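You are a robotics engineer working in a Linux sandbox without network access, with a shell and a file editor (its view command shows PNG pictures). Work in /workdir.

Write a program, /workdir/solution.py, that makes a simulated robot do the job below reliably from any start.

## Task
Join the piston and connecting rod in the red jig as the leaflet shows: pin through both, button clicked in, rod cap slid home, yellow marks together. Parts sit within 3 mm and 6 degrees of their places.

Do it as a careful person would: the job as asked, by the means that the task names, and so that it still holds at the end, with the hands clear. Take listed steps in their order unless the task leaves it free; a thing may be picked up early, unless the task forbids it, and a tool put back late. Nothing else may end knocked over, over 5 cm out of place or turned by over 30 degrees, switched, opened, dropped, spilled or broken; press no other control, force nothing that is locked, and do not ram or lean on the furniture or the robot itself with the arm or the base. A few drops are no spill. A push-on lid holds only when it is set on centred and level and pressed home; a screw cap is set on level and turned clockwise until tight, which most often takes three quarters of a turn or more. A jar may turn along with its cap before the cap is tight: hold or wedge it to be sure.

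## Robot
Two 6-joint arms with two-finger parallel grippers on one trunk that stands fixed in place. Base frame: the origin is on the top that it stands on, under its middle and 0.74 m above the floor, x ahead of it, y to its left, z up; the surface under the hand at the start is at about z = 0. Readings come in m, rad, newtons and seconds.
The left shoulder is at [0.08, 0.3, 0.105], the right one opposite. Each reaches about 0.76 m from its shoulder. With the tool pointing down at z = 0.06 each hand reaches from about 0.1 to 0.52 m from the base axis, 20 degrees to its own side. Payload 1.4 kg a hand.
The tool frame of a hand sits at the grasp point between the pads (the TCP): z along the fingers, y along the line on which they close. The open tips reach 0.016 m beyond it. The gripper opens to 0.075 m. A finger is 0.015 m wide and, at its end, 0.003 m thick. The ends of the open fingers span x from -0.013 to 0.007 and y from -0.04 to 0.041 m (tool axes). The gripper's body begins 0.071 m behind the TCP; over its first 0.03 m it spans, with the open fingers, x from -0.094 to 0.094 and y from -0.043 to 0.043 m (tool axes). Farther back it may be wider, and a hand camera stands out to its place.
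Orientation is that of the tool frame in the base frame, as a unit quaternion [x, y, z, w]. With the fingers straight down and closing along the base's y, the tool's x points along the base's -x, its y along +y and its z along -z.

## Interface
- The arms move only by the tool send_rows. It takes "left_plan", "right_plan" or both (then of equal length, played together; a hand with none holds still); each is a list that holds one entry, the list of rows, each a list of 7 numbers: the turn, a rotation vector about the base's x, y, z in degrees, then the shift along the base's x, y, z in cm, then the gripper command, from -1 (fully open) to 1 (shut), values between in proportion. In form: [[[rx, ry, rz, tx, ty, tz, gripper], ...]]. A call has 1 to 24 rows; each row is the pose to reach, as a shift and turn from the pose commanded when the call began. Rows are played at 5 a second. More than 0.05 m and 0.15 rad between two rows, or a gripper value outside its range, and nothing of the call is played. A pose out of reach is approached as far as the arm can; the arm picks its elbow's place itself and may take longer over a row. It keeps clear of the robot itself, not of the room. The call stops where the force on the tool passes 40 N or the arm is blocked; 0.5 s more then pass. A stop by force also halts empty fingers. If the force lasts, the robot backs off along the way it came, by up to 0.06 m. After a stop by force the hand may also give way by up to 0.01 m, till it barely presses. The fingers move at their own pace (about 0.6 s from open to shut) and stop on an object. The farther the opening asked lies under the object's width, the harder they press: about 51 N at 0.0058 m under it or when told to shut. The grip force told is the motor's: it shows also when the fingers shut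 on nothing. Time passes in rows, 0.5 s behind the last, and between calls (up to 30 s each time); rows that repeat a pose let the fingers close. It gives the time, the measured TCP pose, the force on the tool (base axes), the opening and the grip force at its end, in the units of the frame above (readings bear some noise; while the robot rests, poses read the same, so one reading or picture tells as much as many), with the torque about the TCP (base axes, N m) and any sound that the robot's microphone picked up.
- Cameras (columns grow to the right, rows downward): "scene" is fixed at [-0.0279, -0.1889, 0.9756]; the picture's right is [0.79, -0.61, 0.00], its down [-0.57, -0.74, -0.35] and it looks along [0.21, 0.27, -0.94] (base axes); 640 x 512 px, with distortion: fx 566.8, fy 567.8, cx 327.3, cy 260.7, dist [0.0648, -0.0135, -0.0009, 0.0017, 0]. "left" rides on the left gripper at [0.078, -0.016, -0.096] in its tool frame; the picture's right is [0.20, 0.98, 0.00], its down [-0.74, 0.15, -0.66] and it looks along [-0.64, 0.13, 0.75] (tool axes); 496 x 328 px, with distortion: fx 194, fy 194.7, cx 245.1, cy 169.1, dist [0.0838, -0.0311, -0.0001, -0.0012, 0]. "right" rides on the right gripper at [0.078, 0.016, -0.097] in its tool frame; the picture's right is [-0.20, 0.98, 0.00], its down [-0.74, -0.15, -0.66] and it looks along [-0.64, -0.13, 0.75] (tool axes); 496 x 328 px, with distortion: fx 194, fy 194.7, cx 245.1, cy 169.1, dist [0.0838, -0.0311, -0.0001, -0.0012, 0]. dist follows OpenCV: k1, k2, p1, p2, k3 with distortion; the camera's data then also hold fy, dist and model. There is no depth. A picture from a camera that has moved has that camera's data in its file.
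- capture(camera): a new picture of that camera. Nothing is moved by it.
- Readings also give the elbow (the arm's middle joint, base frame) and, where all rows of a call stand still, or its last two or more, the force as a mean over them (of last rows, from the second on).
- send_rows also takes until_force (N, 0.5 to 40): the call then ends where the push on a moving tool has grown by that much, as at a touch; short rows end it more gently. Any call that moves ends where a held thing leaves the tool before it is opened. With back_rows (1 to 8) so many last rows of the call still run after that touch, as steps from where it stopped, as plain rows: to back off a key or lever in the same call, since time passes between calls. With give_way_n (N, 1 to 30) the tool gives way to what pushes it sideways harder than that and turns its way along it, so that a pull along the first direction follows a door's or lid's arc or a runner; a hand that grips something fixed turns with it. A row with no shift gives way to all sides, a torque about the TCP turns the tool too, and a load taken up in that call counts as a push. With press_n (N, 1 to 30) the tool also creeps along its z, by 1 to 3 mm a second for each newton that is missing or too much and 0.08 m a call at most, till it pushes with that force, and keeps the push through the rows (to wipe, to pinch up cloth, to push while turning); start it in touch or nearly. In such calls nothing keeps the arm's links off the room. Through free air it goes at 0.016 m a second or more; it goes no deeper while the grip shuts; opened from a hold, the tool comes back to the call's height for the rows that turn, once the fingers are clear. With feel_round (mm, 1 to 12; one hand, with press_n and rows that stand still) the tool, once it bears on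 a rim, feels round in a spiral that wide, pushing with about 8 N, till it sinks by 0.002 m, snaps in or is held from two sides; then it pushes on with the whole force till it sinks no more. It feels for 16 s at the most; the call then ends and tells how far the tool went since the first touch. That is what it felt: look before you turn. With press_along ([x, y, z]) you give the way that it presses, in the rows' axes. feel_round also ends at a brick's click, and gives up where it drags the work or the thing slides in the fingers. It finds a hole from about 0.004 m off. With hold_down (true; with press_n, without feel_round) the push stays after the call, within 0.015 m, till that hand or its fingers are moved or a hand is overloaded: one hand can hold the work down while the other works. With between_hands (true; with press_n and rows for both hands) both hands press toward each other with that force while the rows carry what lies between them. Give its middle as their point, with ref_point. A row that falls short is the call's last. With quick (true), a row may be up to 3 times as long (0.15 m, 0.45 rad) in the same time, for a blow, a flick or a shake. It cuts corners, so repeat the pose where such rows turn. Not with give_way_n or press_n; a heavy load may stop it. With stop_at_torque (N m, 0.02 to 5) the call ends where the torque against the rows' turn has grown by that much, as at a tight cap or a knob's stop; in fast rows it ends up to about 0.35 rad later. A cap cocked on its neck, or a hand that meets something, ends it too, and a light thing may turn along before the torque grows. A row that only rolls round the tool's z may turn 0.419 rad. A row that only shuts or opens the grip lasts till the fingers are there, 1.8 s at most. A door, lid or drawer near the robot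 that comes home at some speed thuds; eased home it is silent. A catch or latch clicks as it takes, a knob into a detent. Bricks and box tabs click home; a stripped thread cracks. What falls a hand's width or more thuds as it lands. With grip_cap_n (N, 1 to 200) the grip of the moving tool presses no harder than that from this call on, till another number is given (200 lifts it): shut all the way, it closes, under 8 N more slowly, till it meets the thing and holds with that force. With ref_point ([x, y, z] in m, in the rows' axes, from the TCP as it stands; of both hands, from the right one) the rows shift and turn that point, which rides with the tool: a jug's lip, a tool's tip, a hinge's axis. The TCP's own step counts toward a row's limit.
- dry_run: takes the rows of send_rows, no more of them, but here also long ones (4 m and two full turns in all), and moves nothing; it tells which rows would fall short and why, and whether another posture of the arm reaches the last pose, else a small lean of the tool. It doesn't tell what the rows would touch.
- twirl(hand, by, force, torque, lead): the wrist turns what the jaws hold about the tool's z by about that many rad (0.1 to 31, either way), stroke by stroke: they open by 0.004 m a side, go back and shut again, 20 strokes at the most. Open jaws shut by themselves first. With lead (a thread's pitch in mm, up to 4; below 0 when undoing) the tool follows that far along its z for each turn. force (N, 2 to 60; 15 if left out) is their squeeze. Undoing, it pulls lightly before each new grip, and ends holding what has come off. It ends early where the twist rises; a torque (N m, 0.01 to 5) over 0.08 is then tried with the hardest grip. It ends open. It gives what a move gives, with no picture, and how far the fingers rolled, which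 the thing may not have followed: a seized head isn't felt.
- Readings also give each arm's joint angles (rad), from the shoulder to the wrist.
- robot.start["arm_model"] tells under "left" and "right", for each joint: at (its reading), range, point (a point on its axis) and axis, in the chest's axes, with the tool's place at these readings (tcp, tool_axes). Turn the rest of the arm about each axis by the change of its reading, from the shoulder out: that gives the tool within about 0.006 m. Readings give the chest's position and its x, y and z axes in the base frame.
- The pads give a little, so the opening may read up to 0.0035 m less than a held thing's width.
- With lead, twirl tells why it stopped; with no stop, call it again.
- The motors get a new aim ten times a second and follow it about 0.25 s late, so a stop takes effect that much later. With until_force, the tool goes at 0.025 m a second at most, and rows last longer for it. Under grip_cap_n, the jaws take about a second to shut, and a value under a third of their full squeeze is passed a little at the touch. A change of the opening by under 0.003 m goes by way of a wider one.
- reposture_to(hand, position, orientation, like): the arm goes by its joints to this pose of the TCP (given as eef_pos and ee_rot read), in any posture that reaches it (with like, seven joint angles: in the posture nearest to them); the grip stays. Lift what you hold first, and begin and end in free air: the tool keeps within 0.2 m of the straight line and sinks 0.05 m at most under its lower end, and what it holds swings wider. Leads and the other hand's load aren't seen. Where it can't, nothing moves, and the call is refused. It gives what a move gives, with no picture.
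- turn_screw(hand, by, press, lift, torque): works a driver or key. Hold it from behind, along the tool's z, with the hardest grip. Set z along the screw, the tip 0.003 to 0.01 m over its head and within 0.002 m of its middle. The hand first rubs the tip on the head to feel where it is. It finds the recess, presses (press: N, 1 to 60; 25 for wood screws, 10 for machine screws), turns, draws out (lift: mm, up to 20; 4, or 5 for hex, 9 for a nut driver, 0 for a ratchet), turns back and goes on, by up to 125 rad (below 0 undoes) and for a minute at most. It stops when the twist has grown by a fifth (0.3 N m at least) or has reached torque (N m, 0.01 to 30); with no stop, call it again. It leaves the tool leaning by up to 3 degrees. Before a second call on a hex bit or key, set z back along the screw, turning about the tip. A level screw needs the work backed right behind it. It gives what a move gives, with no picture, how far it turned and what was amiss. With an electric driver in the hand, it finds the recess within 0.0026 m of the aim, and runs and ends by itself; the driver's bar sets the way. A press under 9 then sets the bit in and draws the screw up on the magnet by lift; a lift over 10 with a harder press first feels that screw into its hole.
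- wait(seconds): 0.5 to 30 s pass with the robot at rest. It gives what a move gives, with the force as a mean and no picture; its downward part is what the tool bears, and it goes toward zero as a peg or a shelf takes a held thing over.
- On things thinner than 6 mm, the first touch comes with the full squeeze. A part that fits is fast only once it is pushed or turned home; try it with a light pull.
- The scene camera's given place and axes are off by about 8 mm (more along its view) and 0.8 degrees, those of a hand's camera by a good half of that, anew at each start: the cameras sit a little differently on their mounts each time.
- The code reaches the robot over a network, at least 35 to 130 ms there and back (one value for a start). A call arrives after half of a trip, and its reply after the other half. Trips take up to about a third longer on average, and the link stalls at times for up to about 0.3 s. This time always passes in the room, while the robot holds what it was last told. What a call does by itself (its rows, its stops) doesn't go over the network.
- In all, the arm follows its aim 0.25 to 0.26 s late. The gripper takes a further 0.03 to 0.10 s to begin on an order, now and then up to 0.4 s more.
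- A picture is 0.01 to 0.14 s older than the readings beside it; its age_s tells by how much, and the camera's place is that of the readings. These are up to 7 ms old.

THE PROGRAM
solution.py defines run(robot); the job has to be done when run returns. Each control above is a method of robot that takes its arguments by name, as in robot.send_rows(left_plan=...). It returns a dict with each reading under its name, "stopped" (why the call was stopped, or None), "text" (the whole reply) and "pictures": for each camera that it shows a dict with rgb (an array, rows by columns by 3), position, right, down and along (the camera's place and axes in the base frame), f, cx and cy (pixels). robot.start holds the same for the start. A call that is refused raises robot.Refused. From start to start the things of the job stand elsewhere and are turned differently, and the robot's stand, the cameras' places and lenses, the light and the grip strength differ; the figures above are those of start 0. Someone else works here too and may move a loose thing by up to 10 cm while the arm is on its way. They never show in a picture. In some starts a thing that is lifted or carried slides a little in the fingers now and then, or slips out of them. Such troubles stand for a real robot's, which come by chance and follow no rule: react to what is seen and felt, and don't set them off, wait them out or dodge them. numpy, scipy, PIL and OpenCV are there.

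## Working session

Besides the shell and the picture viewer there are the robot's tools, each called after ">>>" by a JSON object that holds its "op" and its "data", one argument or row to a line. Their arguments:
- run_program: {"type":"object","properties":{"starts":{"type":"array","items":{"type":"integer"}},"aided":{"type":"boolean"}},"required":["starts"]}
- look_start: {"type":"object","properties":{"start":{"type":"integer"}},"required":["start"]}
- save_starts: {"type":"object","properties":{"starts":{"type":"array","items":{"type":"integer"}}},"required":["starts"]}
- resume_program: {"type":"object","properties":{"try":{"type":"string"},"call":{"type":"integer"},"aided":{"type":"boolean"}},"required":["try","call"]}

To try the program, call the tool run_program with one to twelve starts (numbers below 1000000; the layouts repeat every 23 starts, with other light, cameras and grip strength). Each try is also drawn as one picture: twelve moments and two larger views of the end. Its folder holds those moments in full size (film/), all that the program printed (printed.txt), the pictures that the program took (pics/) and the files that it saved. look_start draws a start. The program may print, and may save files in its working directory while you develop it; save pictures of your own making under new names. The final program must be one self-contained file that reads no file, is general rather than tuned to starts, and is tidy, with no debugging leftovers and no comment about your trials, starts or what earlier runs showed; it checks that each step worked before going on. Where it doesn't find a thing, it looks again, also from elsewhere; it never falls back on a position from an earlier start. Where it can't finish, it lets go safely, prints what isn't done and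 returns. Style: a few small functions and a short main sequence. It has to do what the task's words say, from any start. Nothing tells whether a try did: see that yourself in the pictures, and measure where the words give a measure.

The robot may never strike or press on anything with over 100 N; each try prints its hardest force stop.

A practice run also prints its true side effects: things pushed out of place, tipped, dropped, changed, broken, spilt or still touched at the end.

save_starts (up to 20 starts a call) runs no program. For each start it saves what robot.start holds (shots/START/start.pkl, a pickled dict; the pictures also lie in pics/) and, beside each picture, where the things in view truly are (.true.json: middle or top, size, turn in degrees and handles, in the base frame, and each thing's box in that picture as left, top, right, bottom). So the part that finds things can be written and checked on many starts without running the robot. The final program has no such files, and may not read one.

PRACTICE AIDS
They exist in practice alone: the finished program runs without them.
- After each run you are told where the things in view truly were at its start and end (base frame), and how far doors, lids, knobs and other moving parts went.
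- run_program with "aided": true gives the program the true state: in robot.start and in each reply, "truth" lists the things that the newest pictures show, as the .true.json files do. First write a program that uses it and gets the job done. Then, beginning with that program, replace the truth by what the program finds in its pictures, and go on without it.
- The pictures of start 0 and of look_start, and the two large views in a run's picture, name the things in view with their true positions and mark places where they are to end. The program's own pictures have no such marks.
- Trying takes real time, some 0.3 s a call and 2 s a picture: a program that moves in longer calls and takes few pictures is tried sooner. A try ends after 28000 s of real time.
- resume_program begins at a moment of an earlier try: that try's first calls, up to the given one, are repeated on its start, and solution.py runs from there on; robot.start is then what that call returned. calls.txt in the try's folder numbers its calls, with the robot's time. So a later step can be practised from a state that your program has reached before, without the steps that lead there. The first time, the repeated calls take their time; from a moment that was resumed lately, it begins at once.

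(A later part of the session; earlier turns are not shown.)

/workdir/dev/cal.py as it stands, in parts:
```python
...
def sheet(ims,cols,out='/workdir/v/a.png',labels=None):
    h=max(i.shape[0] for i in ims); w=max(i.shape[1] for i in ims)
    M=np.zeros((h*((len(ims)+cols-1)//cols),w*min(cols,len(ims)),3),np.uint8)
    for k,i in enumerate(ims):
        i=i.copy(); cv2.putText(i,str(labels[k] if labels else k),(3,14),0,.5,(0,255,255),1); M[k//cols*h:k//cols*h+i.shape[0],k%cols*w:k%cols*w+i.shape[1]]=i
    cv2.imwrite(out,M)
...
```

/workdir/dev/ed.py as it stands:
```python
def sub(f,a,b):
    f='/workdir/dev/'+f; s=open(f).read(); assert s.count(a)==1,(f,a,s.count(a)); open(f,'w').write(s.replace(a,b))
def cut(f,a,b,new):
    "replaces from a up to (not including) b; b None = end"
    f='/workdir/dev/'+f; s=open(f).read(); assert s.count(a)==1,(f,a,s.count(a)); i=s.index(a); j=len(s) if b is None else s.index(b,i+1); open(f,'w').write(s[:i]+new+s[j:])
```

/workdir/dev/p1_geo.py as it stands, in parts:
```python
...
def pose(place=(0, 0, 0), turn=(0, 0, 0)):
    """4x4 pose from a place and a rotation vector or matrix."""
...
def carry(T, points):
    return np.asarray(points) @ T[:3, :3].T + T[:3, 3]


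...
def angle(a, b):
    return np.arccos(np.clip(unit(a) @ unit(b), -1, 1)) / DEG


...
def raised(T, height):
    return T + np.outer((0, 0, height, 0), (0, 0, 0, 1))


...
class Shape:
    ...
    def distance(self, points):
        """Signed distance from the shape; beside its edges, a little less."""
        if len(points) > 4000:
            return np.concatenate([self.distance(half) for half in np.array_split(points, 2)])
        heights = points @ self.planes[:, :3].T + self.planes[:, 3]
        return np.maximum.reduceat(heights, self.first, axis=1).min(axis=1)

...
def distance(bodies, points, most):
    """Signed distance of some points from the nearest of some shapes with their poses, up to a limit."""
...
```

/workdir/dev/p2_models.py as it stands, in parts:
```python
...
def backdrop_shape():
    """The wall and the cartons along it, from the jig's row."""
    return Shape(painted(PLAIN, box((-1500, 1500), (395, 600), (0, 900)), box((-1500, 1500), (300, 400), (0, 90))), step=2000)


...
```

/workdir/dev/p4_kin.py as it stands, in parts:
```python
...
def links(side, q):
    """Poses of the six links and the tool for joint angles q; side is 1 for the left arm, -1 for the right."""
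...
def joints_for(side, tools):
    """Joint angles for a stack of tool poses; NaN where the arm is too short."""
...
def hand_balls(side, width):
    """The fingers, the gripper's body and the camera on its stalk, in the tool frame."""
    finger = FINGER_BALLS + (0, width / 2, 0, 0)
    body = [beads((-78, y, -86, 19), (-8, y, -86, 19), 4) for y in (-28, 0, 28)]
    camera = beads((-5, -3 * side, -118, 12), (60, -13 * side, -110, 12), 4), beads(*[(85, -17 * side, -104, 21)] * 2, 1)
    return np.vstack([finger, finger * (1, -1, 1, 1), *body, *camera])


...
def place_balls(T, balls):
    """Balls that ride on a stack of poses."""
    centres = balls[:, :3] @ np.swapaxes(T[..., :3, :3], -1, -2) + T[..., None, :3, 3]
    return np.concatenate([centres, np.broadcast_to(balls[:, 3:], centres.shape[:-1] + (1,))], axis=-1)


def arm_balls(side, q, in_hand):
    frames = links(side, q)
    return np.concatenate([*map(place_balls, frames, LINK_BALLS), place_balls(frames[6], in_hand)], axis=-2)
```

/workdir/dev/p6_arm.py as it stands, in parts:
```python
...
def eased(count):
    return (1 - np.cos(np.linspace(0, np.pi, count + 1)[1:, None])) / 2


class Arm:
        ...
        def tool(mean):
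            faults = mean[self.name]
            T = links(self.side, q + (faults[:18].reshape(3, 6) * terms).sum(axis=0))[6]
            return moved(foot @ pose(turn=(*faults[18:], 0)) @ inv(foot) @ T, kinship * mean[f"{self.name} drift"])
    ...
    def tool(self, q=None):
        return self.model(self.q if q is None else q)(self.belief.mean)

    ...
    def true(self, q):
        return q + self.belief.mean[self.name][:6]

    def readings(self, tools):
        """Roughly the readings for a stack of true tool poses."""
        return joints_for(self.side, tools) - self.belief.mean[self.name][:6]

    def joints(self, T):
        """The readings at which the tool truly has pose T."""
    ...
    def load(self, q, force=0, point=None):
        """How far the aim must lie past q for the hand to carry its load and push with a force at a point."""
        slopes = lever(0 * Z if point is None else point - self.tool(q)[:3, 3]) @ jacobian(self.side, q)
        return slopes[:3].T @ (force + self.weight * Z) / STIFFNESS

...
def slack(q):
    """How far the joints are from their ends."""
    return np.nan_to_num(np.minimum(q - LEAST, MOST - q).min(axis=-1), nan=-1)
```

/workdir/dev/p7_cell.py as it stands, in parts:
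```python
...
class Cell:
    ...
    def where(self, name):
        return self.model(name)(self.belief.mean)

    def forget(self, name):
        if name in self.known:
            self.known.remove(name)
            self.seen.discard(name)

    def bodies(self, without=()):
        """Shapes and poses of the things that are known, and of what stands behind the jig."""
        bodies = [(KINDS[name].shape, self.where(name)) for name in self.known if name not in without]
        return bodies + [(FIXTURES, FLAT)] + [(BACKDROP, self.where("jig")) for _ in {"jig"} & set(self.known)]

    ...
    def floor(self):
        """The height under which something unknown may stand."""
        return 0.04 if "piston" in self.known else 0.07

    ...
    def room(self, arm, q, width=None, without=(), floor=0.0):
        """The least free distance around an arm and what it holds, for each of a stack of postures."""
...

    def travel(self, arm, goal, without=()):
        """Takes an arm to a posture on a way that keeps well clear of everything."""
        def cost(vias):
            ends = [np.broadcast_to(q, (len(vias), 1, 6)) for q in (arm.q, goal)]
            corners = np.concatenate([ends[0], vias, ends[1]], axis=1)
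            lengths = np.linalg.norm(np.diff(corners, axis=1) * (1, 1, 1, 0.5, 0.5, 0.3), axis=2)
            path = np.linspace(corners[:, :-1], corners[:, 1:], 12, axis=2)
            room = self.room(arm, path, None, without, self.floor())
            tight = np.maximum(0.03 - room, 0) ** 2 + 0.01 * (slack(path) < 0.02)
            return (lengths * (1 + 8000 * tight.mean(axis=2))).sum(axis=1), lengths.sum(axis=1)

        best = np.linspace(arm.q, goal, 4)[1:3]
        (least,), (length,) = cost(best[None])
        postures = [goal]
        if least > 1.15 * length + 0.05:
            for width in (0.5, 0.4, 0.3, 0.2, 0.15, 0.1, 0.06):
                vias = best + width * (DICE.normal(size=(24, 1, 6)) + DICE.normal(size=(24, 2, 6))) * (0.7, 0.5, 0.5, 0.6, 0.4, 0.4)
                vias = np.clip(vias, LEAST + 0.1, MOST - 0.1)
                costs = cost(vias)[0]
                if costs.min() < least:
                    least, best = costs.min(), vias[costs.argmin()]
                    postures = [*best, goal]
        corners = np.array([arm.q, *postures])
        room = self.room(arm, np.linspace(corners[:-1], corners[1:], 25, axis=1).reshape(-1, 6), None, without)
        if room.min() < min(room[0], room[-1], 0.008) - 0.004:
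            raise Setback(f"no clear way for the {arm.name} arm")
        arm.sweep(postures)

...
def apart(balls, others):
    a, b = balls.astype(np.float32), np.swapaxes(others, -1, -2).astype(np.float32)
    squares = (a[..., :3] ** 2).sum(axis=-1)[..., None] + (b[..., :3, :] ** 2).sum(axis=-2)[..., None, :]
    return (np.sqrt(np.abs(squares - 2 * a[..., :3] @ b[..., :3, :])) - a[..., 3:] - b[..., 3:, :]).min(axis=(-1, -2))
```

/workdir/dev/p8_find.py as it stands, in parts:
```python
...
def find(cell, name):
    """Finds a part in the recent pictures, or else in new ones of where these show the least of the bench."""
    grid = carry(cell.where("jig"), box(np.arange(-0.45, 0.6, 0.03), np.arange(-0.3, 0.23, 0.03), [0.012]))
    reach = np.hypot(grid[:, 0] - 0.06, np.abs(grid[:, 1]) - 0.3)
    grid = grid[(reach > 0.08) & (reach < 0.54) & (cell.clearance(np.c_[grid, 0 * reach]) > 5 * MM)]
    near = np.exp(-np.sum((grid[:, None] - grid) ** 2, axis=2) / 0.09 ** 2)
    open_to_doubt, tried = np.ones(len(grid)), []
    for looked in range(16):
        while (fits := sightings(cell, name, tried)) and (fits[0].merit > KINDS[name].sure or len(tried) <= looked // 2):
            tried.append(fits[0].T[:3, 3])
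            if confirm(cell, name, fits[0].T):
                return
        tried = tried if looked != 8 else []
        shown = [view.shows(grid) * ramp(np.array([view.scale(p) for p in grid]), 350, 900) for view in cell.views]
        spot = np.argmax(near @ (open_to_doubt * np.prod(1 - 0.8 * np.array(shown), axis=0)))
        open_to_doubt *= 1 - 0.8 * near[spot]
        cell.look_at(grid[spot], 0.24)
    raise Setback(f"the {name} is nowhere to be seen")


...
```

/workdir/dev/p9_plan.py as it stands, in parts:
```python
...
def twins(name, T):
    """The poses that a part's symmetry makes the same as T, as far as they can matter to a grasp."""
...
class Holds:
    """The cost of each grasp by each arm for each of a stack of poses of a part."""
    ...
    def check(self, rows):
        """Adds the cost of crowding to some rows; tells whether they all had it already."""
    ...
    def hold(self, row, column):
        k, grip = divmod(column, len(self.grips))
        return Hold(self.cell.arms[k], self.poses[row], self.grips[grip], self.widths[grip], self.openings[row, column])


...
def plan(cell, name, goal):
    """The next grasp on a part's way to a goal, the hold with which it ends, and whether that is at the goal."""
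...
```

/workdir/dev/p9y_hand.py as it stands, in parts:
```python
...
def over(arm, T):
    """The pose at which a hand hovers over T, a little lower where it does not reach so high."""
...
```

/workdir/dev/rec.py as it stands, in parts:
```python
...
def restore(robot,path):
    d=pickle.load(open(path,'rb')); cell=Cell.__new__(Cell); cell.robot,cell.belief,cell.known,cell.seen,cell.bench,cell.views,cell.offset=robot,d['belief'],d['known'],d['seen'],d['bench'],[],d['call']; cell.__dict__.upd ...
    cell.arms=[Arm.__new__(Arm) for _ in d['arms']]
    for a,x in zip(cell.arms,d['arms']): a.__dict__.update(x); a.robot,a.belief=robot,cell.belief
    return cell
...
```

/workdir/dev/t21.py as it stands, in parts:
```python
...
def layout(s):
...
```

>>> {"op": "run_program", "data": {
  "starts": [0,3,6,12,13,14],
  "aided": true
}}

```text
start 0: the program ran to its end; ended at 394 s after 97 calls; force stops 0; side effects: none; picture: runs/024_start0/film.png
truly, at the start (base frame, m): piston middle [0.299, 0.383, 0.038], turned -102.0 degrees; connecting rod middle [0.324, 0.192, 0.01], turned -76.0 degrees; gudgeon pin middle [0.293, -0.118, 0.024], turned 116.0 degrees; rod cap middle [0.263, -0.201, 0.01], turned -110.0 degrees; pin button middle [0.273, -0.024, 0.008], turned 71.0 degrees; rod nut carton middle [0.563, -0.349, 0.027], turned -88.0 degrees; leaflet middle [0.531, 0.108, 0.133], turned -88.0 degrees; rod nut carton middle [0.574, -0.437, 0.027], turned -87.0 degrees; rod nut carton middle [0.558, -0.525, 0.027], turned -86.0 degrees; scraper ring carton middle [0.573, 0.539, 0.04], turned -96.0 degrees; scraper ring carton middle [0.573, 0.632, 0.04], turned -86.0 degrees
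truly, at the end (base frame, m): piston middle [0.429, 0.375, 0.025], turned 63.0 degrees; connecting rod middle [0.324, 0.192, 0.01], turned -76.0 degrees; gudgeon pin middle [0.293, -0.118, 0.024], turned 116.0 degrees; rod cap middle [0.263, -0.201, 0.01], turned -110.0 degrees; pin button middle [0.273, -0.024, 0.008], turned 71.0 degrees; rod nut carton middle [0.563, -0.349, 0.027], turned -88.0 degrees; rod nut carton middle [0.574, -0.437, 0.027], turned -87.0 degrees; rod nut carton middle [0.558, -0.525, 0.027], turned -86.0 degrees
Setback: let fall for practice.
To report: the piston slipped from the fingers and was dropped.
Setback: no way to grasp the piston.
Setback: no way to grasp the piston.
Setback: no way to grasp the piston.
Setback: no way to grasp the piston.
Setback: no way to grasp the piston.
Setback: no way to grasp the piston.
Setback: no way to grasp the piston.
Setback: no way to grasp the piston.
piston in the cradle: NOT done
pin through piston and rod: NOT done
button clicked in: NOT done
cap slid home: NOT done

start 3: the program ran to its end; ended at 349 s after 97 calls; force stops 0; side effects: none; picture: runs/024_start3/film.png
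truly, at the start (base frame, m): piston middle [0.247, 0.175, 0.038], turned -84.0 degrees; connecting rod middle [0.385, 0.109, 0.01], turned 78.0 degrees; gudgeon pin middle [0.305, -0.389, 0.024], turned -126.0 degrees; rod cap middle [0.114, -0.124, 0.01], turned -121.0 degrees; pin button middle [0.362, -0.178, 0.008], turned -139.0 degrees; scraper ring carton middle [0.623, 0.439, 0.04], turned -96.0 degrees; rod nut carton middle [0.613, -0.449, 0.027], turned -88.0 degrees; leaflet middle [0.593, 0.052, 0.133], turned -91.0 degrees; scraper ring carton middle [0.623, 0.532, 0.04], turned -86.0 degrees; rod nut carton middle [0.624, -0.537, 0.027], turned -87.0 degrees; rod nut carton middle [0.608, -0.625, 0.027], turned -86.0 degrees; scraper ring carton middle [0.62, 0.625, 0.04], turned -87.0 degrees
truly, at the end (base frame, m): piston middle [0.182, 0.274, 0.038], turned 81.0 degrees; connecting rod middle [0.385, 0.109, 0.01], turned 78.0 degrees; gudgeon pin middle [0.305, -0.389, 0.024], turned -126.0 degrees; rod cap middle [0.114, -0.124, 0.01], turned -121.0 degrees; pin button middle [0.362, -0.178, 0.008], turned -139.0 degrees
Setback: let fall for practice.
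To report: the piston slipped from the fingers and was dropped.
Setback: no way to grasp the piston.
Setback: no way to grasp the piston.
Setback: no way to grasp the piston.
Setback: no way to grasp the piston.
Setback: no way to grasp the piston.
Setback: no way to grasp the piston.
Setback: no way to grasp the piston.
Setback: no way to grasp the piston.
piston in the cradle: NOT done
pin through piston and rod: NOT done
button clicked in: NOT done
cap slid home: NOT done

start 6: the program ran to its end; ended at 2276 s after 799 calls; force stops 0; side effects: none; picture: runs/024_start6/film.png
truly, at the start (base frame, m): piston middle [0.172, 0.234, 0.038], turned -154.0 degrees; connecting rod middle [0.373, 0.087, 0.01], turned -72.0 degrees; gudgeon pin middle [0.377, -0.376, 0.024], turned 36.0 degrees; rod cap middle [0.121, -0.076, 0.01], turned 22.0 degrees; pin button middle [0.346, -0.284, 0.008], turned 151.0 degrees; rod nut carton middle [0.613, -0.399, 0.027], turned -88.0 degrees; leaflet middle [0.576, 0.075, 0.133], turned -83.0 degrees; scraper ring carton middle [0.623, 0.489, 0.04], turned -96.0 degrees; rod nut carton middle [0.624, -0.487, 0.027], turned -87.0 degrees; rod nut carton middle [0.608, -0.575, 0.027], turned -86.0 degrees; scraper ring carton middle [0.623, 0.582, 0.04], turned -86.0 degrees; scraper ring carton middle [0.62, 0.675, 0.04], turned -87.0 degrees
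truly, at the end (base frame, m): piston middle [0.255, 0.14, 0.052], turned -90.0 degrees; connecting rod middle [0.255, 0.057, 0.051], turned -90.0 degrees; rod cap middle [0.15, -0.099, 0.014], turned -144.0 degrees; pin button middle [0.255, 0.136, 0.083], turned 109.0 degrees
Setback: let fall for practice.
To report: the piston slipped from the fingers and was dropped.
Setback: let fall for practice.
To report: the rod slipped from the fingers and was dropped.
Setback: the pin is not under the hand.
Setback: let fall for practice.
To report: the cap slipped from the fingers and was dropped.
Setback: the cap is nowhere to be seen.
Setback: the cap is nowhere to be seen.
Setback: the cap is nowhere to be seen.
Setback: the cap is nowhere to be seen.
Setback: the cap is nowhere to be seen.
Setback: the cap is nowhere to be seen.
Setback: the cap is nowhere to be seen.
Setback: the cap is nowhere to be seen.
Setback: the cap is nowhere to be seen.
cap slid home: NOT done

start 12: the program ran to its end; ended at 3528 s after 730 calls; force stops 0; side effects: none; picture: runs/024_start12/film.png
truly, at the start (base frame, m): piston middle [0.402, 0.256, 0.038], turned 36.0 degrees; connecting rod middle [0.378, 0.017, 0.01], turned -88.0 degrees; gudgeon pin middle [0.304, -0.181, 0.024], turned 15.0 degrees; rod cap middle [0.399, -0.152, 0.01], turned -28.0 degrees; pin button middle [0.25, -0.15, 0.008], turned -148.0 degrees; rod nut carton middle [0.613, -0.399, 0.027], turned -88.0 degrees; scraper ring carton middle [0.623, 0.489, 0.04], turned -96.0 degrees; leaflet middle [0.588, 0.014, 0.133], turned -86.0 degrees; rod nut carton middle [0.608, -0.575, 0.027], turned -86.0 degrees; scraper ring carton middle [0.623, 0.582, 0.04], turned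 -86.0 degrees; scraper ring carton middle [0.62, 0.675, 0.04], turned -87.0 degrees
truly, at the end (base frame, m): piston middle [0.532, 0.34, 0.033], turned -55.0 degrees; connecting rod middle [0.378, 0.017, 0.01], turned -88.0 degrees; gudgeon pin middle [0.304, -0.181, 0.024], turned 15.0 degrees; rod cap middle [0.399, -0.152, 0.01], turned -28.0 degrees; pin button middle [0.25, -0.15, 0.008], turned -148.0 degrees
Setback: let fall for practice.
To report: the piston slipped from the fingers and was dropped.
Setback: the piston is nowhere to be seen.
Setback: the piston is nowhere to be seen.
Setback: the piston is nowhere to be seen.
Setback: the piston is nowhere to be seen.
Setback: the piston is nowhere to be seen.
Setback: the piston is nowhere to be seen.
Setback: the piston is nowhere to be seen.
Setback: the piston is nowhere to be seen.
Setback: the piston is nowhere to be seen.
piston in the cradle: NOT done
pin through piston and rod: NOT done
button clicked in: NOT done
cap slid home: NOT done

start 13: the program ran to its end; ended at 963 s after 366 calls; force stops 0; side effects: none; picture: runs/024_start13/film.png
truly, at the start (base frame, m): piston middle [0.147, -0.009, 0.038], turned -175.0 degrees; connecting rod middle [0.379, -0.115, 0.01], turned -73.0 degrees; gudgeon pin middle [0.195, -0.482, 0.009], turned -89.0 degrees; rod cap middle [0.403, -0.419, 0.01], turned 172.0 degrees; pin button middle [0.156, -0.513, 0.008], turned -39.0 degrees; leaflet middle [0.588, -0.181, 0.133], turned -86.0 degrees; scraper ring carton middle [0.623, 0.289, 0.04], turned -96.0 degrees; scraper ring carton middle [0.623, 0.382, 0.04], turned -86.0 degrees; scraper ring carton middle [0.62, 0.475, 0.04], turned -87.0 degrees;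 rod nut carton middle [0.613, -0.599, 0.027], turned -88.0 degrees
truly, at the end (base frame, m): piston middle [0.255, -0.06, 0.052], turned -90.0 degrees; connecting rod middle [0.255, -0.143, 0.051], turned -90.0 degrees; gudgeon pin middle [0.255, -0.064, 0.051], turned -78.0 degrees; rod cap middle [0.256, -0.218, 0.052], turned -90.0 degrees; pin button middle [0.255, -0.064, 0.083], turned 46.0 degrees; scraper ring carton middle [0.623, 0.289, 0.04], turned -96.0 degrees
Setback: let fall for practice.
To report: the rod slipped from the fingers and was dropped.
Setback: let fall for practice.
To report: the button slipped from the fingers and was dropped.
Setback: let fall for practice.
To report: the cap slipped from the fingers and was dropped.
Setback: the right arm was held up: stopped in row 1 (right hand): the held thing left the tool; the commanded pose is now the measured one.
To report: the cap slipped from the fingers and was dropped.
Setback: no way to grasp the cap.

start 14: the program ran to its end; ended at 3898 s after 769 calls; force stops 0; side effects: none; picture: runs/024_start14/film.png
truly, at the start (base frame, m): piston middle [0.303, 0.415, 0.038], turned 168.0 degrees; connecting rod middle [0.347, 0.22, 0.01], turned -83.0 degrees; gudgeon pin middle [0.361, -0.081, 0.024], turned 155.0 degrees; rod cap middle [0.396, -0.258, 0.01], turned 11.0 degrees; pin button middle [0.176, 0.007, 0.008], turned -175.0 degrees; rod nut carton middle [0.613, -0.399, 0.027], turned -88.0 degrees; leaflet middle [0.577, -0.069, 0.133], turned -87.0 degrees; scraper ring carton middle [0.623, 0.489, 0.04], turned -96.0 degrees; rod nut carton middle [0.608, -0.575, 0.027], turned -86.0 degrees; scraper ring carton middle [0.623,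 0.582, 0.04], turned -86.0 degrees; scraper ring carton middle [0.62, 0.675, 0.04], turned -87.0 degrees
truly, at the end (base frame, m): piston middle [0.541, 0.286, 0.025], turned -171.0 degrees; connecting rod middle [0.347, 0.22, 0.01], turned -83.0 degrees; gudgeon pin middle [0.361, -0.081, 0.024], turned 155.0 degrees; rod cap middle [0.396, -0.258, 0.01], turned 11.0 degrees; pin button middle [0.176, 0.007, 0.008], turned -175.0 degrees
Setback: let fall for practice.
To report: the piston slipped from the fingers and was dropped.
Setback: the piston is nowhere to be seen.
Setback: the piston is nowhere to be seen.
Setback: the piston is nowhere to be seen.
Setback: the piston is nowhere to be seen.
Setback: the piston is nowhere to be seen.
Setback: the piston is nowhere to be seen.
Setback: the piston is nowhere to be seen.
Setback: the piston is nowhere to be seen.
Setback: the piston is nowhere to be seen.
piston in the cradle: NOT done
pin through piston and rod: NOT done
button clicked in: NOT done
cap slid home: NOT done
```

```bash
cd /workdir/dev; for d in ../runs/024_*; do echo $d; grep -E "^DROP|^LANDED" $d/notes.txt | cut -c1-150; done; cat t23.py | head -30; cat t32.py | head -30
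```

```text
../runs/024_start0
DROP piston from [0.262 0.383 0.161] jig frame [-0.222  0.068  0.161] c59
LANDED piston [0.429, 0.375, 0.025] jig frame [-0.212  0.236  0.025] tilt 90 yaw 63.0
../runs/024_start12
DROP piston from [0.396 0.277 0.151] jig frame [-0.165  0.144  0.151] c65
LANDED piston [0.532, 0.34, 0.033] jig frame [-0.227  0.281  0.033] tilt 161 yaw -55.0
../runs/024_start13
DROP rod from [ 0.343 -0.042  0.085] jig frame [-0.049  0.094  0.085] c96
LANDED rod [0.376, -0.113, 0.01] jig frame [0.022 0.127 0.01 ] tilt 0 yaw -65.0
DROP button from [ 0.296 -0.303  0.148] jig frame [0.211 0.046 0.148] c206
LANDED button [0.295, -0.448, 0.008] jig frame [0.357 0.045 0.008] tilt 0 yaw -24.0
DROP cap from [ 0.427 -0.417  0.086] jig frame [0.326 0.177 0.086] c259
LANDED cap [0.504, -0.418, 0.01] jig frame [0.327 0.254 0.01 ] tilt 0 yaw 106.0
../runs/024_start14
DROP piston from [0.37  0.325 0.134] jig frame [-0.217  0.125  0.134] c59
LANDED piston [0.541, 0.286, 0.025] jig frame [-0.177  0.296  0.025] tilt 90 yaw -171.0
../runs/024_start3
DROP piston from [0.167 0.177 0.11 ] jig frame [-0.12  -0.096  0.11 ] c59
LANDED piston [0.182, 0.274, 0.038] jig frame [-0.217 -0.082  0.038] tilt 23 yaw 81.0
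../runs/024_start6
DROP piston from [0.268 0.134 0.182] jig frame [-0.024  0.02   0.182] c68
LANDED piston [0.417, 0.291, 0.038] jig frame [-0.182  0.168  0.038] tilt 23 yaw 28.0
DROP rod from [0.333 0.027 0.159] jig frame [0.083 0.086 0.159] c140
LANDED rod [0.368, -0.043, 0.01] jig frame [0.153 0.121 0.01 ] tilt 0 yaw -63.0
DROP cap from [ 0.143 -0.071  0.094] jig frame [ 0.181 -0.104  0.094] c310
LANDED cap [0.15, -0.099, 0.014] jig frame [ 0.209 -0.096  0.014] tilt 90 yaw -144.0
"t23 run thing scale half calls... : crops round a thing, looks chosen by call number"
from t10 import *
R=rec(sys.argv[1]); n=sys.argv[2]; sc=float(sys.argv[3]); half=int(sys.argv[4]); ims=[]; lab=[]
for a in sys.argv[5:]:
    plain=a.endswith('p'); c=int(a.rstrip('p')); l=min(R['looks'],key=lambda l:abs(l['call']-c)); v=remake(l)
    T=l['things'].get(n); p=carry(T,KINDS[n].shape.middle) if T is not None else np.array(tru(l,n)['centre'])
    ims.append(draw(v,[] if plain else [s for s in v.screens if s[0] not in (FIXTURES,BACKDROP)],sc,(p,half))); lab.append(f"c{l['call']}")
sheet(ims,max(1,int(1990//ims[0].shape[1])),labels=lab)
"t32 layouts : top view of the planner's world"
from t21 import *
ims=[]
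for s in map(int,sys.argv[1:]):
    cell=layout(s); S=800; im=np.full((int(.8*S),int(1.2*S),3),235,np.uint8)
    px=lambda p:np.c_[(.6-p[:,1])*S,(.65-p[:,0])*S].astype(np.int32)
    for sh,T in cell.bodies():
        if sh is BACKDROP: continue
        P=carry(T,sh.at); P=P[P[:,2]<.3]
        if sh is FIXTURES: P=sh.points[sh.points[:,2]<.2]
        for p in px(P): cv2.circle(im,p.tolist(),1,(0,0,0),-1)
    for y in(-.3,.3):
        for r in(.1,.2,.3,.4,.5): cv2.circle(im,px(np.array([[.06,y]]))[0].tolist(),int(r*S),(150,150,250),1)
    for n in PARTS:
        if n in cell.known: T=cell.where(n); cv2.putText(im,n,px(T[None,:3,3])[0].tolist(),0,.6,(200,0,0),1); print(s,n,T[:3,3].round(3),'z-axis',T[:3,2].round(2),'x',T[:3,0].round(2))
    ims.append(im)
sheet(ims,2,labels=sys.argv[1:])
```

```bash
cd /workdir/dev; for s in 0 3; do grep -A22 "^DROP" ../runs/024_start$s/notes.txt | grep -E "confirm|take|DROP|look" | sed -E 's/ (crad|sock|leaf|fing)=[^ ]*//g' | cut -c1-170 | head -12; done; for s in 12 14; do grep -E "^confirm" ../runs/024_start$s/notes.txt | sed -n '6,14p' | cut -c1-150; done;  grep -A200 "^DROP cap" ../runs/024_start6/notes.txt | grep confirm | head -6
```

```text
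DROP piston from [0.262 0.383 0.161] jig frame [-0.222  0.068  0.161] c59
look 22 left c65
look 23 left c68 jig=0.47/0.6/1 rod=0.54/1.0/2
look 24 left c70 jig=0.46/0.5/2
confirm False c70 piston [0.259 0.386 0.04 ] tilt 18 | true off [-170.   11.   15.] tilt 90
look 25 scene c73 jig=0.58/1.0/0 rod=0.67/1.0/0 cap=0.66/1.0/1 pin=0.63/1.0/1
look 26 left c75
look 27 left c77
confirm True c77 piston [0.417 0.379 0.023] tilt 90 | true off [-12.   4.  -2.] tilt 90
look 28 left c79 rod=0.68/0.2/1 pist=0.52/1.0/1
look 29 left c81 pist=0.44/1.0/1
DROP piston from [0.167 0.177 0.11 ] jig frame [-0.12  -0.096  0.11 ] c59
look 22 right c65 jig=0.66/0.8/2
look 23 right c67 jig=0.66/0.5/1
look 24 right c69 jig=0.57/0.6/0
look 25 right c71
look 26 left c76 jig=0.57/0.6/2 rod=0.71/0.5/0
confirm True c76 piston [0.192 0.272 0.039] tilt 20 | true off [10. -2.  1.] tilt 23
look 27 left c78 jig=0.57/0.5/1 pist=0.46/1.0/1
look 28 left c81 rod=0.72/0.3/1 pist=0.50/1.0/1
look 29 left c83 jig=0.63/0.3/1 rod=0.66/0.7/1 pist=0.52/1.0/1
confirm False c75 piston [0.392 0.275 0.04 ] tilt 15 | true off [-140.  -65.    7.] tilt 161
confirm False c81 piston [0.055 0.227 0.031] tilt 93 | true off [-477. -113.   -2.] tilt 161
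confirm False c92 piston [ 0.069 -0.229  0.031] tilt 91 | true off [-463. -569.   -2.] tilt 161
confirm False c101 piston [0.516 0.327 0.039] tilt 17 | true off [-16. -13.   6.] tilt 161
confirm False c115 piston [0.055 0.227 0.031] tilt 93 | true off [-477. -113.   -2.] tilt 161
confirm False c120 piston [ 0.069 -0.229  0.031] tilt 91 | true off [-463. -569.   -2.] tilt 161
confirm False c123 piston [0.516 0.327 0.039] tilt 17 | true off [-16. -13.   6.] tilt 161
confirm False c150 piston [0.391 0.276 0.04 ] tilt 15 | true off [-141.  -64.    7.] tilt 161
confirm False c157 piston [0.053 0.227 0.031] tilt 92 | true off [-479. -113.   -2.] tilt 161
confirm False c69 piston [0.379 0.323 0.04 ] tilt 19 | true off [-162.   37.   15.] tilt 90
confirm False c74 piston [0.069 0.227 0.045] tilt 25 | true off [-472.  -59.   20.] tilt 90
confirm False c83 piston [-0.082  0.269  0.024] tilt 89 | true off [-623.  -17.   -1.] tilt 90
confirm False c91 piston [ 0.049 -0.229  0.031] tilt 92 | true off [-492. -515.    6.] tilt 90
confirm False c96 piston [0.515 0.287 0.04 ] tilt 14 | true off [-26.   1.  15.] tilt 90
confirm False c99 piston [0.052 0.375 0.045] tilt 104 | true off [-489.   89.   20.] tilt 90
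confirm False c104 piston [0.069 0.227 0.045] tilt 25 | true off [-472.  -59.   20.] tilt 90
confirm False c109 piston [-0.082  0.269  0.024] tilt 89 | true off [-623.  -17.   -1.] tilt 90
confirm False c112 piston [ 0.049 -0.229  0.031] tilt 92 | true off [-492. -515.    6.] tilt 90
confirm False c321 cap [ 0.159 -0.072  0.014] tilt 7 | true off [ 9. 27.  0.] tilt 90
confirm False c375 cap [ 0.16  -0.071  0.014] tilt 7 | true off [10. 28.  0.] tilt 90
confirm False c427 cap [ 0.16  -0.071  0.014] tilt 7 | true off [10. 28.  0.] tilt 90
confirm False c481 cap [ 0.16  -0.071  0.014] tilt 7 | true off [10. 28.  0.] tilt 90
confirm False c535 cap [ 0.159 -0.071  0.014] tilt 7 | true off [ 9. 28.  0.] tilt 90
confirm False c587 cap [ 0.159 -0.071  0.014] tilt 7 | true off [ 9. 28.  0.] tilt 90
```

```bash
cd /workdir/dev
cat > t42.py <<'E'
"t42 run call name : why no grasp; top view"
from rec import *
def load_cell(run,call=None):
    cps=sorted(glob.glob(f'/workdir/runs/{run}/cp_*.pkl'),key=lambda f:int(f.split('_')[-1][:-4])); f=cps[-1] if call is None else f'/workdir/runs/{run}/cp_{call}.pkl'
    class Rb: Refused=ValueError; log=[0]
    return restore(Rb(),f)
def top(cell,S=700):
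    im=np.full((int(.8*S),int(1.3*S),3),235,np.uint8); px=lambda p:np.c_[(.65-p[:,1])*S,(.7-p[:,0])*S].astype(np.int32)
    for sh,T in cell.bodies():
        if sh is BACKDROP or sh is FIXTURES:
            g=box(np.arange(-.1,.7,.008),np.arange(-.65,.65,.008),[.004]); P=g[sh.distance(carry(inv(T),g))<0]
        else: P=carry(T,sh.at); P=P[P[:,2]<.3]
        for p in px(P): cv2.circle(im,p.tolist(),1,(0,0,0),-1)
    for y in(-.3,.3):
        for r in(.1,.2,.3,.4,.5): cv2.circle(im,px(np.array([[.06,y]]))[0].tolist(),int(r*S),(150,150,250),1)
    return im
if __name__=='__main__':
    ims=[]
    for a in sys.argv[1:]:
        run,call,name=a.split(':'); cell=load_cell(run,call or None); T=cell.where(name)
        H=Holds(cell,name,twins(name,T)); c0=H.costs.copy(); H.check(range(len(H.poses)))
        print(a,T[:3,3].round(3),'x',T[:3,0].round(2),'z',T[:3,2].round(2),'free',np.isfinite(c0).sum(),np.sort(c0.ravel())[:3],'crowded',np.isfinite(H.costs).sum(),np.sort(H.costs.ravel())[:3])
        for k in np.flatnonzero(np.isfinite(c0[0]))[:14]:
            h=H.hold(0,k); tool=h.pose@h.grip; q=h.arm.readings(np.array([raised(tool,z) for z in (0,.05)]))
            B=arm_balls(h.arm.side,h.arm.true(q),hand_balls(h.arm.side,h.width+.007))
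            print('  ',h.arm.name,f'w{h.width*1000:.0f} lean {angle(tool[:3,2],-Z):.0f}',f'{c0[0,k]:.1f} {H.costs[0,k]:.1f}','own',(apart(place_balls(links(h.arm.side,q)[6],BERTH_BALLS),B[:,:8])*1000).round(),{n:round((distance([b],B[:,4:,:3],B[:,4:,3]+.04)-B[:,4:,3]).min()*1000) for n,b in zip(cell.known+['fix','back'],cell.bodies()) if n!=name and (distance([b],B[:,4:,:3],B[:,4:,3]+.04)-B[:,4:,3]).min()<.01})
        ims.append(top(cell))
    from t10 import sheet
    sheet(ims,2,labels=sys.argv[1:])
E
ls ../runs/024_start13/cp_* | tr '\n' ' ' | sed 's#../runs/024_start13/##g'; grep -B3 -A3 "no way" ../runs/024_start13/notes.txt | cut -c1-150; ./r t42.py 024_start0::piston 024_start3::piston
```

```text
cp_0.pkl cp_108.pkl cp_128.pkl cp_155.pkl cp_18.pkl cp_194.pkl cp_223.pkl cp_249.pkl cp_276.pkl cp_296.pkl cp_299.pkl cp_345.pkl cp_365.pkl cp_48.pkl cp_82.pkl after c296: piston [-26.9   0.   51.5] [-0.2 -0.   0.2] rod [-26.6   0.4  51. ] [ 0. -0. -0.] pin [-26.9   0.   51.5] [-0.2 -0.   0.2] button [-26.8  
STEP lay_cap call 296
look 86 right c298 leaf=0.86/0.2/0 cap=0.61/1.0/7
PRINT Setback: no way to grasp the cap.
after c299: piston [-26.9   0.   51.5] [-0.2 -0.   0.2] rod [-26.6   0.4  51. ] [ 0. -0. -0.] pin [-26.9   0.   51.5] [-0.2 -0.   0.2] button [-26.8  
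STEP lay_cap call 299
look 87 right c302 jig=0.71/0.4/1 leaf=0.72/0.2/1 rod=0.68/0.2/0 cap=0.71/1.0/9
024_start0::piston [0.417 0.378 0.027] x [ 0.01 -0.02  1.  ] z [-0.99 -0.14  0.01] free 2 [2.431 4.512   inf] crowded 0 [inf inf inf]
   left w51 lean 46 4.5 inf own [174. 171.] {'leaflet': -36, 'back': -30}
   left w51 lean 36 2.4 inf own [191. 183.] {'leaflet': -29, 'back': 3}
024_start3::piston [0.192 0.275 0.039] x [0.16 0.99 0.01] z [-0.37  0.05  0.93] free 4 [0.27  0.294 0.749] crowded 0 [inf inf inf]
   left w44 lean 42 1.9 inf own [-44. -53.] {}
   left w44 lean 32 0.7 inf own [-51. -36.] {}
   left w44 lean 22 0.3 inf own [-58. -25.] {}
   left w44 lean 12 0.3 inf own [-44. -14.] {}
```

```bash
cd /workdir/dev; cat > /tmp/x.py <<'E'
from t21 import *
for s in range(23):
    cell=layout(s)
    if not cell: continue
    J=cell.where('jig'); o=[]
    fs=glob.glob(f'/workdir/shots/{s}/pics/*.true.json'); seen={}
    for f in fs:
        d=json.load(open(f)); d=d['things'] if isinstance(d,dict) else d
        for t in d:
            if 'carton' in t['name'] or 'leaflet' in t['name']: seen[tuple(t['centre'])]=t
    L=sorted((carry(inv(J),np.array(c))*1000).round().tolist()+[t['name'][:4]]+[(np.array(t['size'])*1000).round().tolist()]*(s==0) for c,t in seen.items())
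    print(s,' '.join(str(x).replace(' ','').replace('.0','') for x in L))
E
./r /tmp/x.py | cut -c1-330 | head -14
```

```text
0 [-468,382,40,'scra',[71,64,80]] [-375,381,40,'scra',[71,64,80]] [56,333,133,'leaf',[420,193,265]] [513,359,27,'rod',[66,67,53]] [601,369,27,'rod',[66,67,53]] [689,352,27,'rod',[66,67,53]]
1 [-570,362,40,'scra'] [-477,366,40,'scra'] [-384,367,40,'scra'] [83,292,133,'leaf'] [504,364,27,'rod'] [592,375,27,'rod'] [680,360,27,'rod']
2 [-569,369,40,'scra'] [-477,373,40,'scra'] [-384,374,40,'scra'] [32,329,133,'leaf'] [505,373,27,'rod'] [592,385,27,'rod'] [681,370,27,'rod']
3 [-571,353,40,'scra'] [-478,356,40,'scra'] [-385,357,40,'scra'] [2,331,133,'leaf'] [503,355,27,'rod'] [591,367,27,'rod'] [679,352,27,'rod']
4 [-375,386,40,'scra'] [156,336,133,'leaf'] [513,358,27,'rod'] [601,367,27,'rod'] [689,350,27,'rod']
5 [-381,379,40,'scra'] [59,341,133,'leaf'] [507,368,27,'rod'] [595,379,27,'rod']
6 [-573,370,40,'scra'] [-480,374,40,'scra'] [-387,375,40,'scra'] [27,331,133,'leaf'] [501,372,27,'rod'] [589,384,27,'rod'] [677,369,27,'rod']
7 [-369,392,40,'scra'] [154,333,133,'leaf'] [519,366,27,'rod'] [607,376,27,'rod'] [694,358,27,'rod']
8 [-562,380,40,'scra'] [-469,382,40,'scra'] [-376,381,40,'scra'] [68,319,133,'leaf'] [512,361,27,'rod'] [688,354,27,'rod']
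9 [-473,369,40,'scra'] [-380,372,40,'scra'] [30,325,133,'leaf']
10 [-565,363,40,'scra'] [-472,365,40,'scra'] [26,288,133,'leaf'] [509,353,27,'rod'] [685,348,27,'rod']
11 [-578,360,40,'scra'] [-392,366,40,'scra'] [53,334,133,'leaf'] [496,372,27,'rod'] [584,385,27,'rod'] [673,370,27,'rod']
12 [-562,371,40,'scra'] [-469,373,40,'scra'] [-376,372,40,'scra'] [99,333,133,'leaf'] [512,355,27,'rod'] [688,349,27,'rod']
13 [-566,373,40,'scra'] [-473,375,40,'scra'] [-380,375,40,'scra'] [90,339,133,'leaf'] [508,362,27,'rod']
```

```bash
cd /workdir/dev; cat > t43.py <<'E'
"height of carried parts on planned ways"
from t21 import *
class Stop(Exception): pass
rows=[]
for s in map(int,sys.argv[1:]):
    cell=layout(s); J=cell.where('jig'); o=f'{s}:'
    for n,g,fin in (('piston',(-27,0,51),(-27,0,51)),('rod',(20,0,51),(-27,0,51)),('pin',(-27,0,81),None),('button',(-27,0,81),(-27,0,81)),('cap',(159,0,51),(112,0,51))):
        if n not in cell.known: continue
        a,b,done=plan(cell,n,J@pose(np.array(g)*MM)); arm=a.arm
        for x in cell.arms: x.q=x.rest.copy()
        arm.q=arm.joints(over(arm,a.pose@a.grip)); arm.width=a.width; arm.held=n; cell.belief.mean[n]=inv(a.grip); got=[]
        arm.sweep=got.append; t0=time.process_time()
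        try: cell.travel(arm,arm.joints(over(arm,b.pose@b.grip)))
        except Setback as e: o+=f' {n} {e}'; got=[[arm.q]]
        C=np.array([arm.q,*got[0]]); path=np.vstack([p+(q-p)*eased(3+int(np.abs(q-p).max()/.085)) for p,q in zip(C,C[1:])])
        low=np.array([carry(arm.tool(q)@inv(a.grip),KINDS[n].shape.points)[:,2].min() for q in path]); room=cell.room(arm,path).min()
        rows.append((PARTS.index(n),low.mean(),low.max(),len(path),room,time.process_time()-t0))
        o+=f' | {n[:3]} {low.mean()*1000:.0f}/{low.max()*1000:.0f} n{len(path)} r{room*1000:.0f}'
        arm.held=None; arm.width=.075
        if fin: cell.belief.mean[n]=J@pose(np.array(fin)*MM)
        else: cell.forget(n)
    print(o)
rows=np.array(rows)
for k,n in enumerate(PARTS): print(n,(rows[rows[:,0]==k,1:].mean(axis=0)*(1000,1000,1,1000,1)).round(1))
E
./r t43.py 0 3 6 7 9 12 14 18 20 21
```

```text
0: | pis 90/117 n23 r24 | rod 117/164 n22 r21 | pin 102/126 n16 r16 | but 118/133 n26 r15 | cap 96/112 n18 r34
3: | pis 94/125 n14 r25 | rod 118/158 n35 r22 | pin 126/160 n29 r20 | but 102/123 n19 r34 | cap 92/106 n21 r35
6: | pis 102/152 n27 r17 | rod 118/153 n14 r21 | pin 119/142 n24 r21 | but 90/114 n32 r25 | cap 89/109 n24 r32
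7: | pis 110/141 n32 r39 | rod 100/126 n15 r21 | pin 148/193 n24 r16 | but 188/328 n39 r2 | cap 96/119 n19 r32
9: | pis 69/83 n16 r23 | rod 119/157 n35 r21 | pin 108/141 n36 r22 | but 96/119 n36 r23 | cap 130/208 n29 r40
12: | pis 84/114 n19 r33 | rod 93/107 n15 r21 | pin 110/128 n28 r21 | but 103/126 n13 r27 | cap 86/99 n22 r36
14: | pis 92/132 n38 r26 | rod 114/163 n22 r21 | pin 140/194 n22 r17 | but 126/154 n20 r13 | cap 96/107 n33 r36
18: | pis 102/160 n32 r4 | rod 76/91 n13 r16 | pin 121/168 n26 r21 | but 101/136 n33 r13 | cap 106/125 n29 r29
20: | pis 75/87 n21 r25 | rod 123/164 n34 r22 | pin 145/188 n24 r17 | but 118/145 n33 r10 | cap 93/104 n15 r37
21: | pis 83/96 n14 r26 | rod 78/91 n15 r21 | pin 103/125 n30 r18 | but 115/134 n21 r35 | cap 102/137 n49 r21
piston [ 90.  120.7  23.6  24.2   1.7]
rod [105.7 137.2  22.   20.7   2.3]
pin [122.1 156.5  25.9  18.9   1.9]
button [115.8 151.2  27.2  19.6   2.3]
cap [ 98.5 122.6  25.9  33.1   2.2]
```

```bash
cd /workdir/dev; cat > /tmp/e.py <<'E'
from ed import *
cut('p7_cell.py','    def travel(self, arm, goal, without=()):','        corners = np.array([arm.q, *postures])','''    def travel(self, arm, goal):
        """Takes an arm to a posture on a way that keeps well clear of everything, and low if it carries a part."""
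        def cost(vias):
            ends = [np.broadcast_to(q, (len(vias), 1, 6)) for q in (arm.q, goal)]
            corners = np.concatenate([ends[0], vias, ends[1]], axis=1)
            lengths = np.linalg.norm(np.diff(corners, axis=1) * (1, 1, 1, 0.5, 0.5, 0.3), axis=2)
            path = np.linspace(corners[:, :-1], corners[:, 1:], 12, axis=2)
            room = self.room(arm, path, floor=0.025 if arm.held else self.floor())
            burden = 8000 * np.maximum(0.03 - room, 0) ** 2 + 80 * (slack(path) < 0.02)
            burden += 100 * bool(arm.held) * links(arm.side, path)[6][..., 2, 3] ** 2
            return (lengths * (1 + burden.mean(axis=2))).sum(axis=1), lengths.sum(axis=1)

        def better(vias):
            vias = np.clip(vias[np.isfinite(vias).all(axis=(1, 2))], LEAST + 0.1, MOST - 0.1)
            return min([*zip(cost(vias)[0], vias), (least, best)], key=lambda row: row[0])

        best = np.linspace(arm.q, goal, 4)[1:3]
        (least,), (length,) = cost(best[None])
        postures = [goal]
        if least > 1.15 * length + 0.05:
            lifts = itertools.product((-0.03, 0, 0.03, 0.06), repeat=2)
            tools = links(arm.side, best)[6]
            least, best = better(joints_for(arm.side, np.array([[*map(raised, tools, heights)] for heights in lifts])))
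            for width in (0.5, 0.4, 0.3, 0.2, 0.15, 0.1, 0.06, 0.04, 0.03):
                noise = DICE.normal(size=(24, 1, 6)) + DICE.normal(size=(24, 2, 6))
                least, best = better(best + width * noise * (0.7, 0.5, 0.5, 0.6, 0.4, 0.4))
            postures = [*best, goal]
''')
sub('p7_cell.py',".reshape(-1, 6), None, without)",".reshape(-1, 6))")
sub('p2_models.py','''box((-1500, 1500), (395, 600), (0, 900)), box((-1500, 1500), (300, 400), (0, 90))), step=2000)''','''box((-1500, 1500), (405, 600), (0, 900)),
                         box((-1500, -325), (320, 410), (0, 90)), box((455, 1500), (310, 410), (0, 60))), step=2000)''')
sub('p8_find.py','np.arange(-0.3, 0.23, 0.03)','np.arange(-0.3, 0.37, 0.03)')
E
cat ed.py; grep -n "travel(" p*.py | cut -c1-140; ./r /tmp/e.py; ./r t43.py 0 3 6 7 9 12 14 18 20 21
```

```text
def sub(f,a,b):
    f='/workdir/dev/'+f; s=open(f).read(); assert s.count(a)==1,(f,a,s.count(a)); open(f,'w').write(s.replace(a,b))
def cut(f,a,b,new):
    "replaces from a up to (not including) b; b None = end"
    f='/workdir/dev/'+f; s=open(f).read(); assert s.count(a)==1,(f,a,s.count(a)); i=s.index(a); j=len(s) if b is None else s.index(b,i+1); open(f,'w').write(s[:i]+new+s[j:])
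p7_cell.py:163:    def travel(self, arm, goal, without=()):
p7_cell.py:194:            self.travel(self.other(arm), self.other(arm).rest)
p7_cell.py:229:                self.travel(self.use(arm), q)
p9y_hand.py:24:    cell.travel(arm, arm.joints(over(arm, cell.where(name) @ hold.grip)))
p9y_hand.py:77:        self.cell.travel(self.arm, self.arm.joints(over(self.arm, self.tool((0, 0, 0)))))
p9y_hand.py:166:    cell.travel(arm, arm.joints(over(arm, hand.tool((0, 0, 0)))))
0: | pis 59/66 n23 r24 | rod 71/91 n15 r19 | pin 75/108 n23 r16 | but 76/123 n27 r16 | cap 64/91 n15 r25
3: | pis 62/67 n12 r25 | rod 78/91 n35 r19 | pin 64/107 n25 r14 | but 69/123 n19 r20 | cap 68/91 n19 r27
6: | pis 53/56 n26 r17 | rod 80/91 n12 r15 | pin 62/107 n23 r16 | but 70/97 n33 r25 | cap 75/91 n24 r27
7: | pis 52/53 n30 r39 | rod 69/91 n13 r20 | pin 74/107 n25 r16 button no clear way for the left arm | but 50/50 n3 r1 | cap 62/91 n17 r29
9: | pis 54/63 n21 r23 | rod 75/91 n35 r20 | pin 66/75 n35 r23 | but 60/76 n36 r23 | cap 53/57 n27 r33
12: | pis 51/51 n18 r34 | rod 71/91 n13 r20 | pin 63/107 n26 r14 | but 90/123 n19 r26 | cap 71/91 n23 r25
14: | pis 53/56 n38 r24 | rod 65/91 n18 r18 | pin 72/107 n20 r16 | but 94/123 n20 r12 | cap 63/91 n33 r23
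18: | pis 54/65 n23 r4 | rod 76/91 n12 r11 | pin 68/107 n27 r15 | but 54/71 n35 r13 | cap 65/91 n29 r25
20: | pis 58/63 n14 r24 | rod 70/91 n34 r19 | pin 71/107 n24 r17 | but 79/123 n34 r11 | cap 71/91 n14 r24
21: | pis 61/74 n14 r25 | rod 77/91 n14 r20 | pin 64/107 n30 r11 | but 79/123 n21 r19 | cap 63/77 n48 r21
piston [55.8 61.4 21.9 23.9  3. ]
rod [73.1 91.  20.1 18.1  3.6]
pin [ 67.9 103.9  25.8  15.9   3.8]
button [ 72.2 103.5  24.7  16.5   3.8]
cap [65.4 86.2 24.9 26.   3.3]
```

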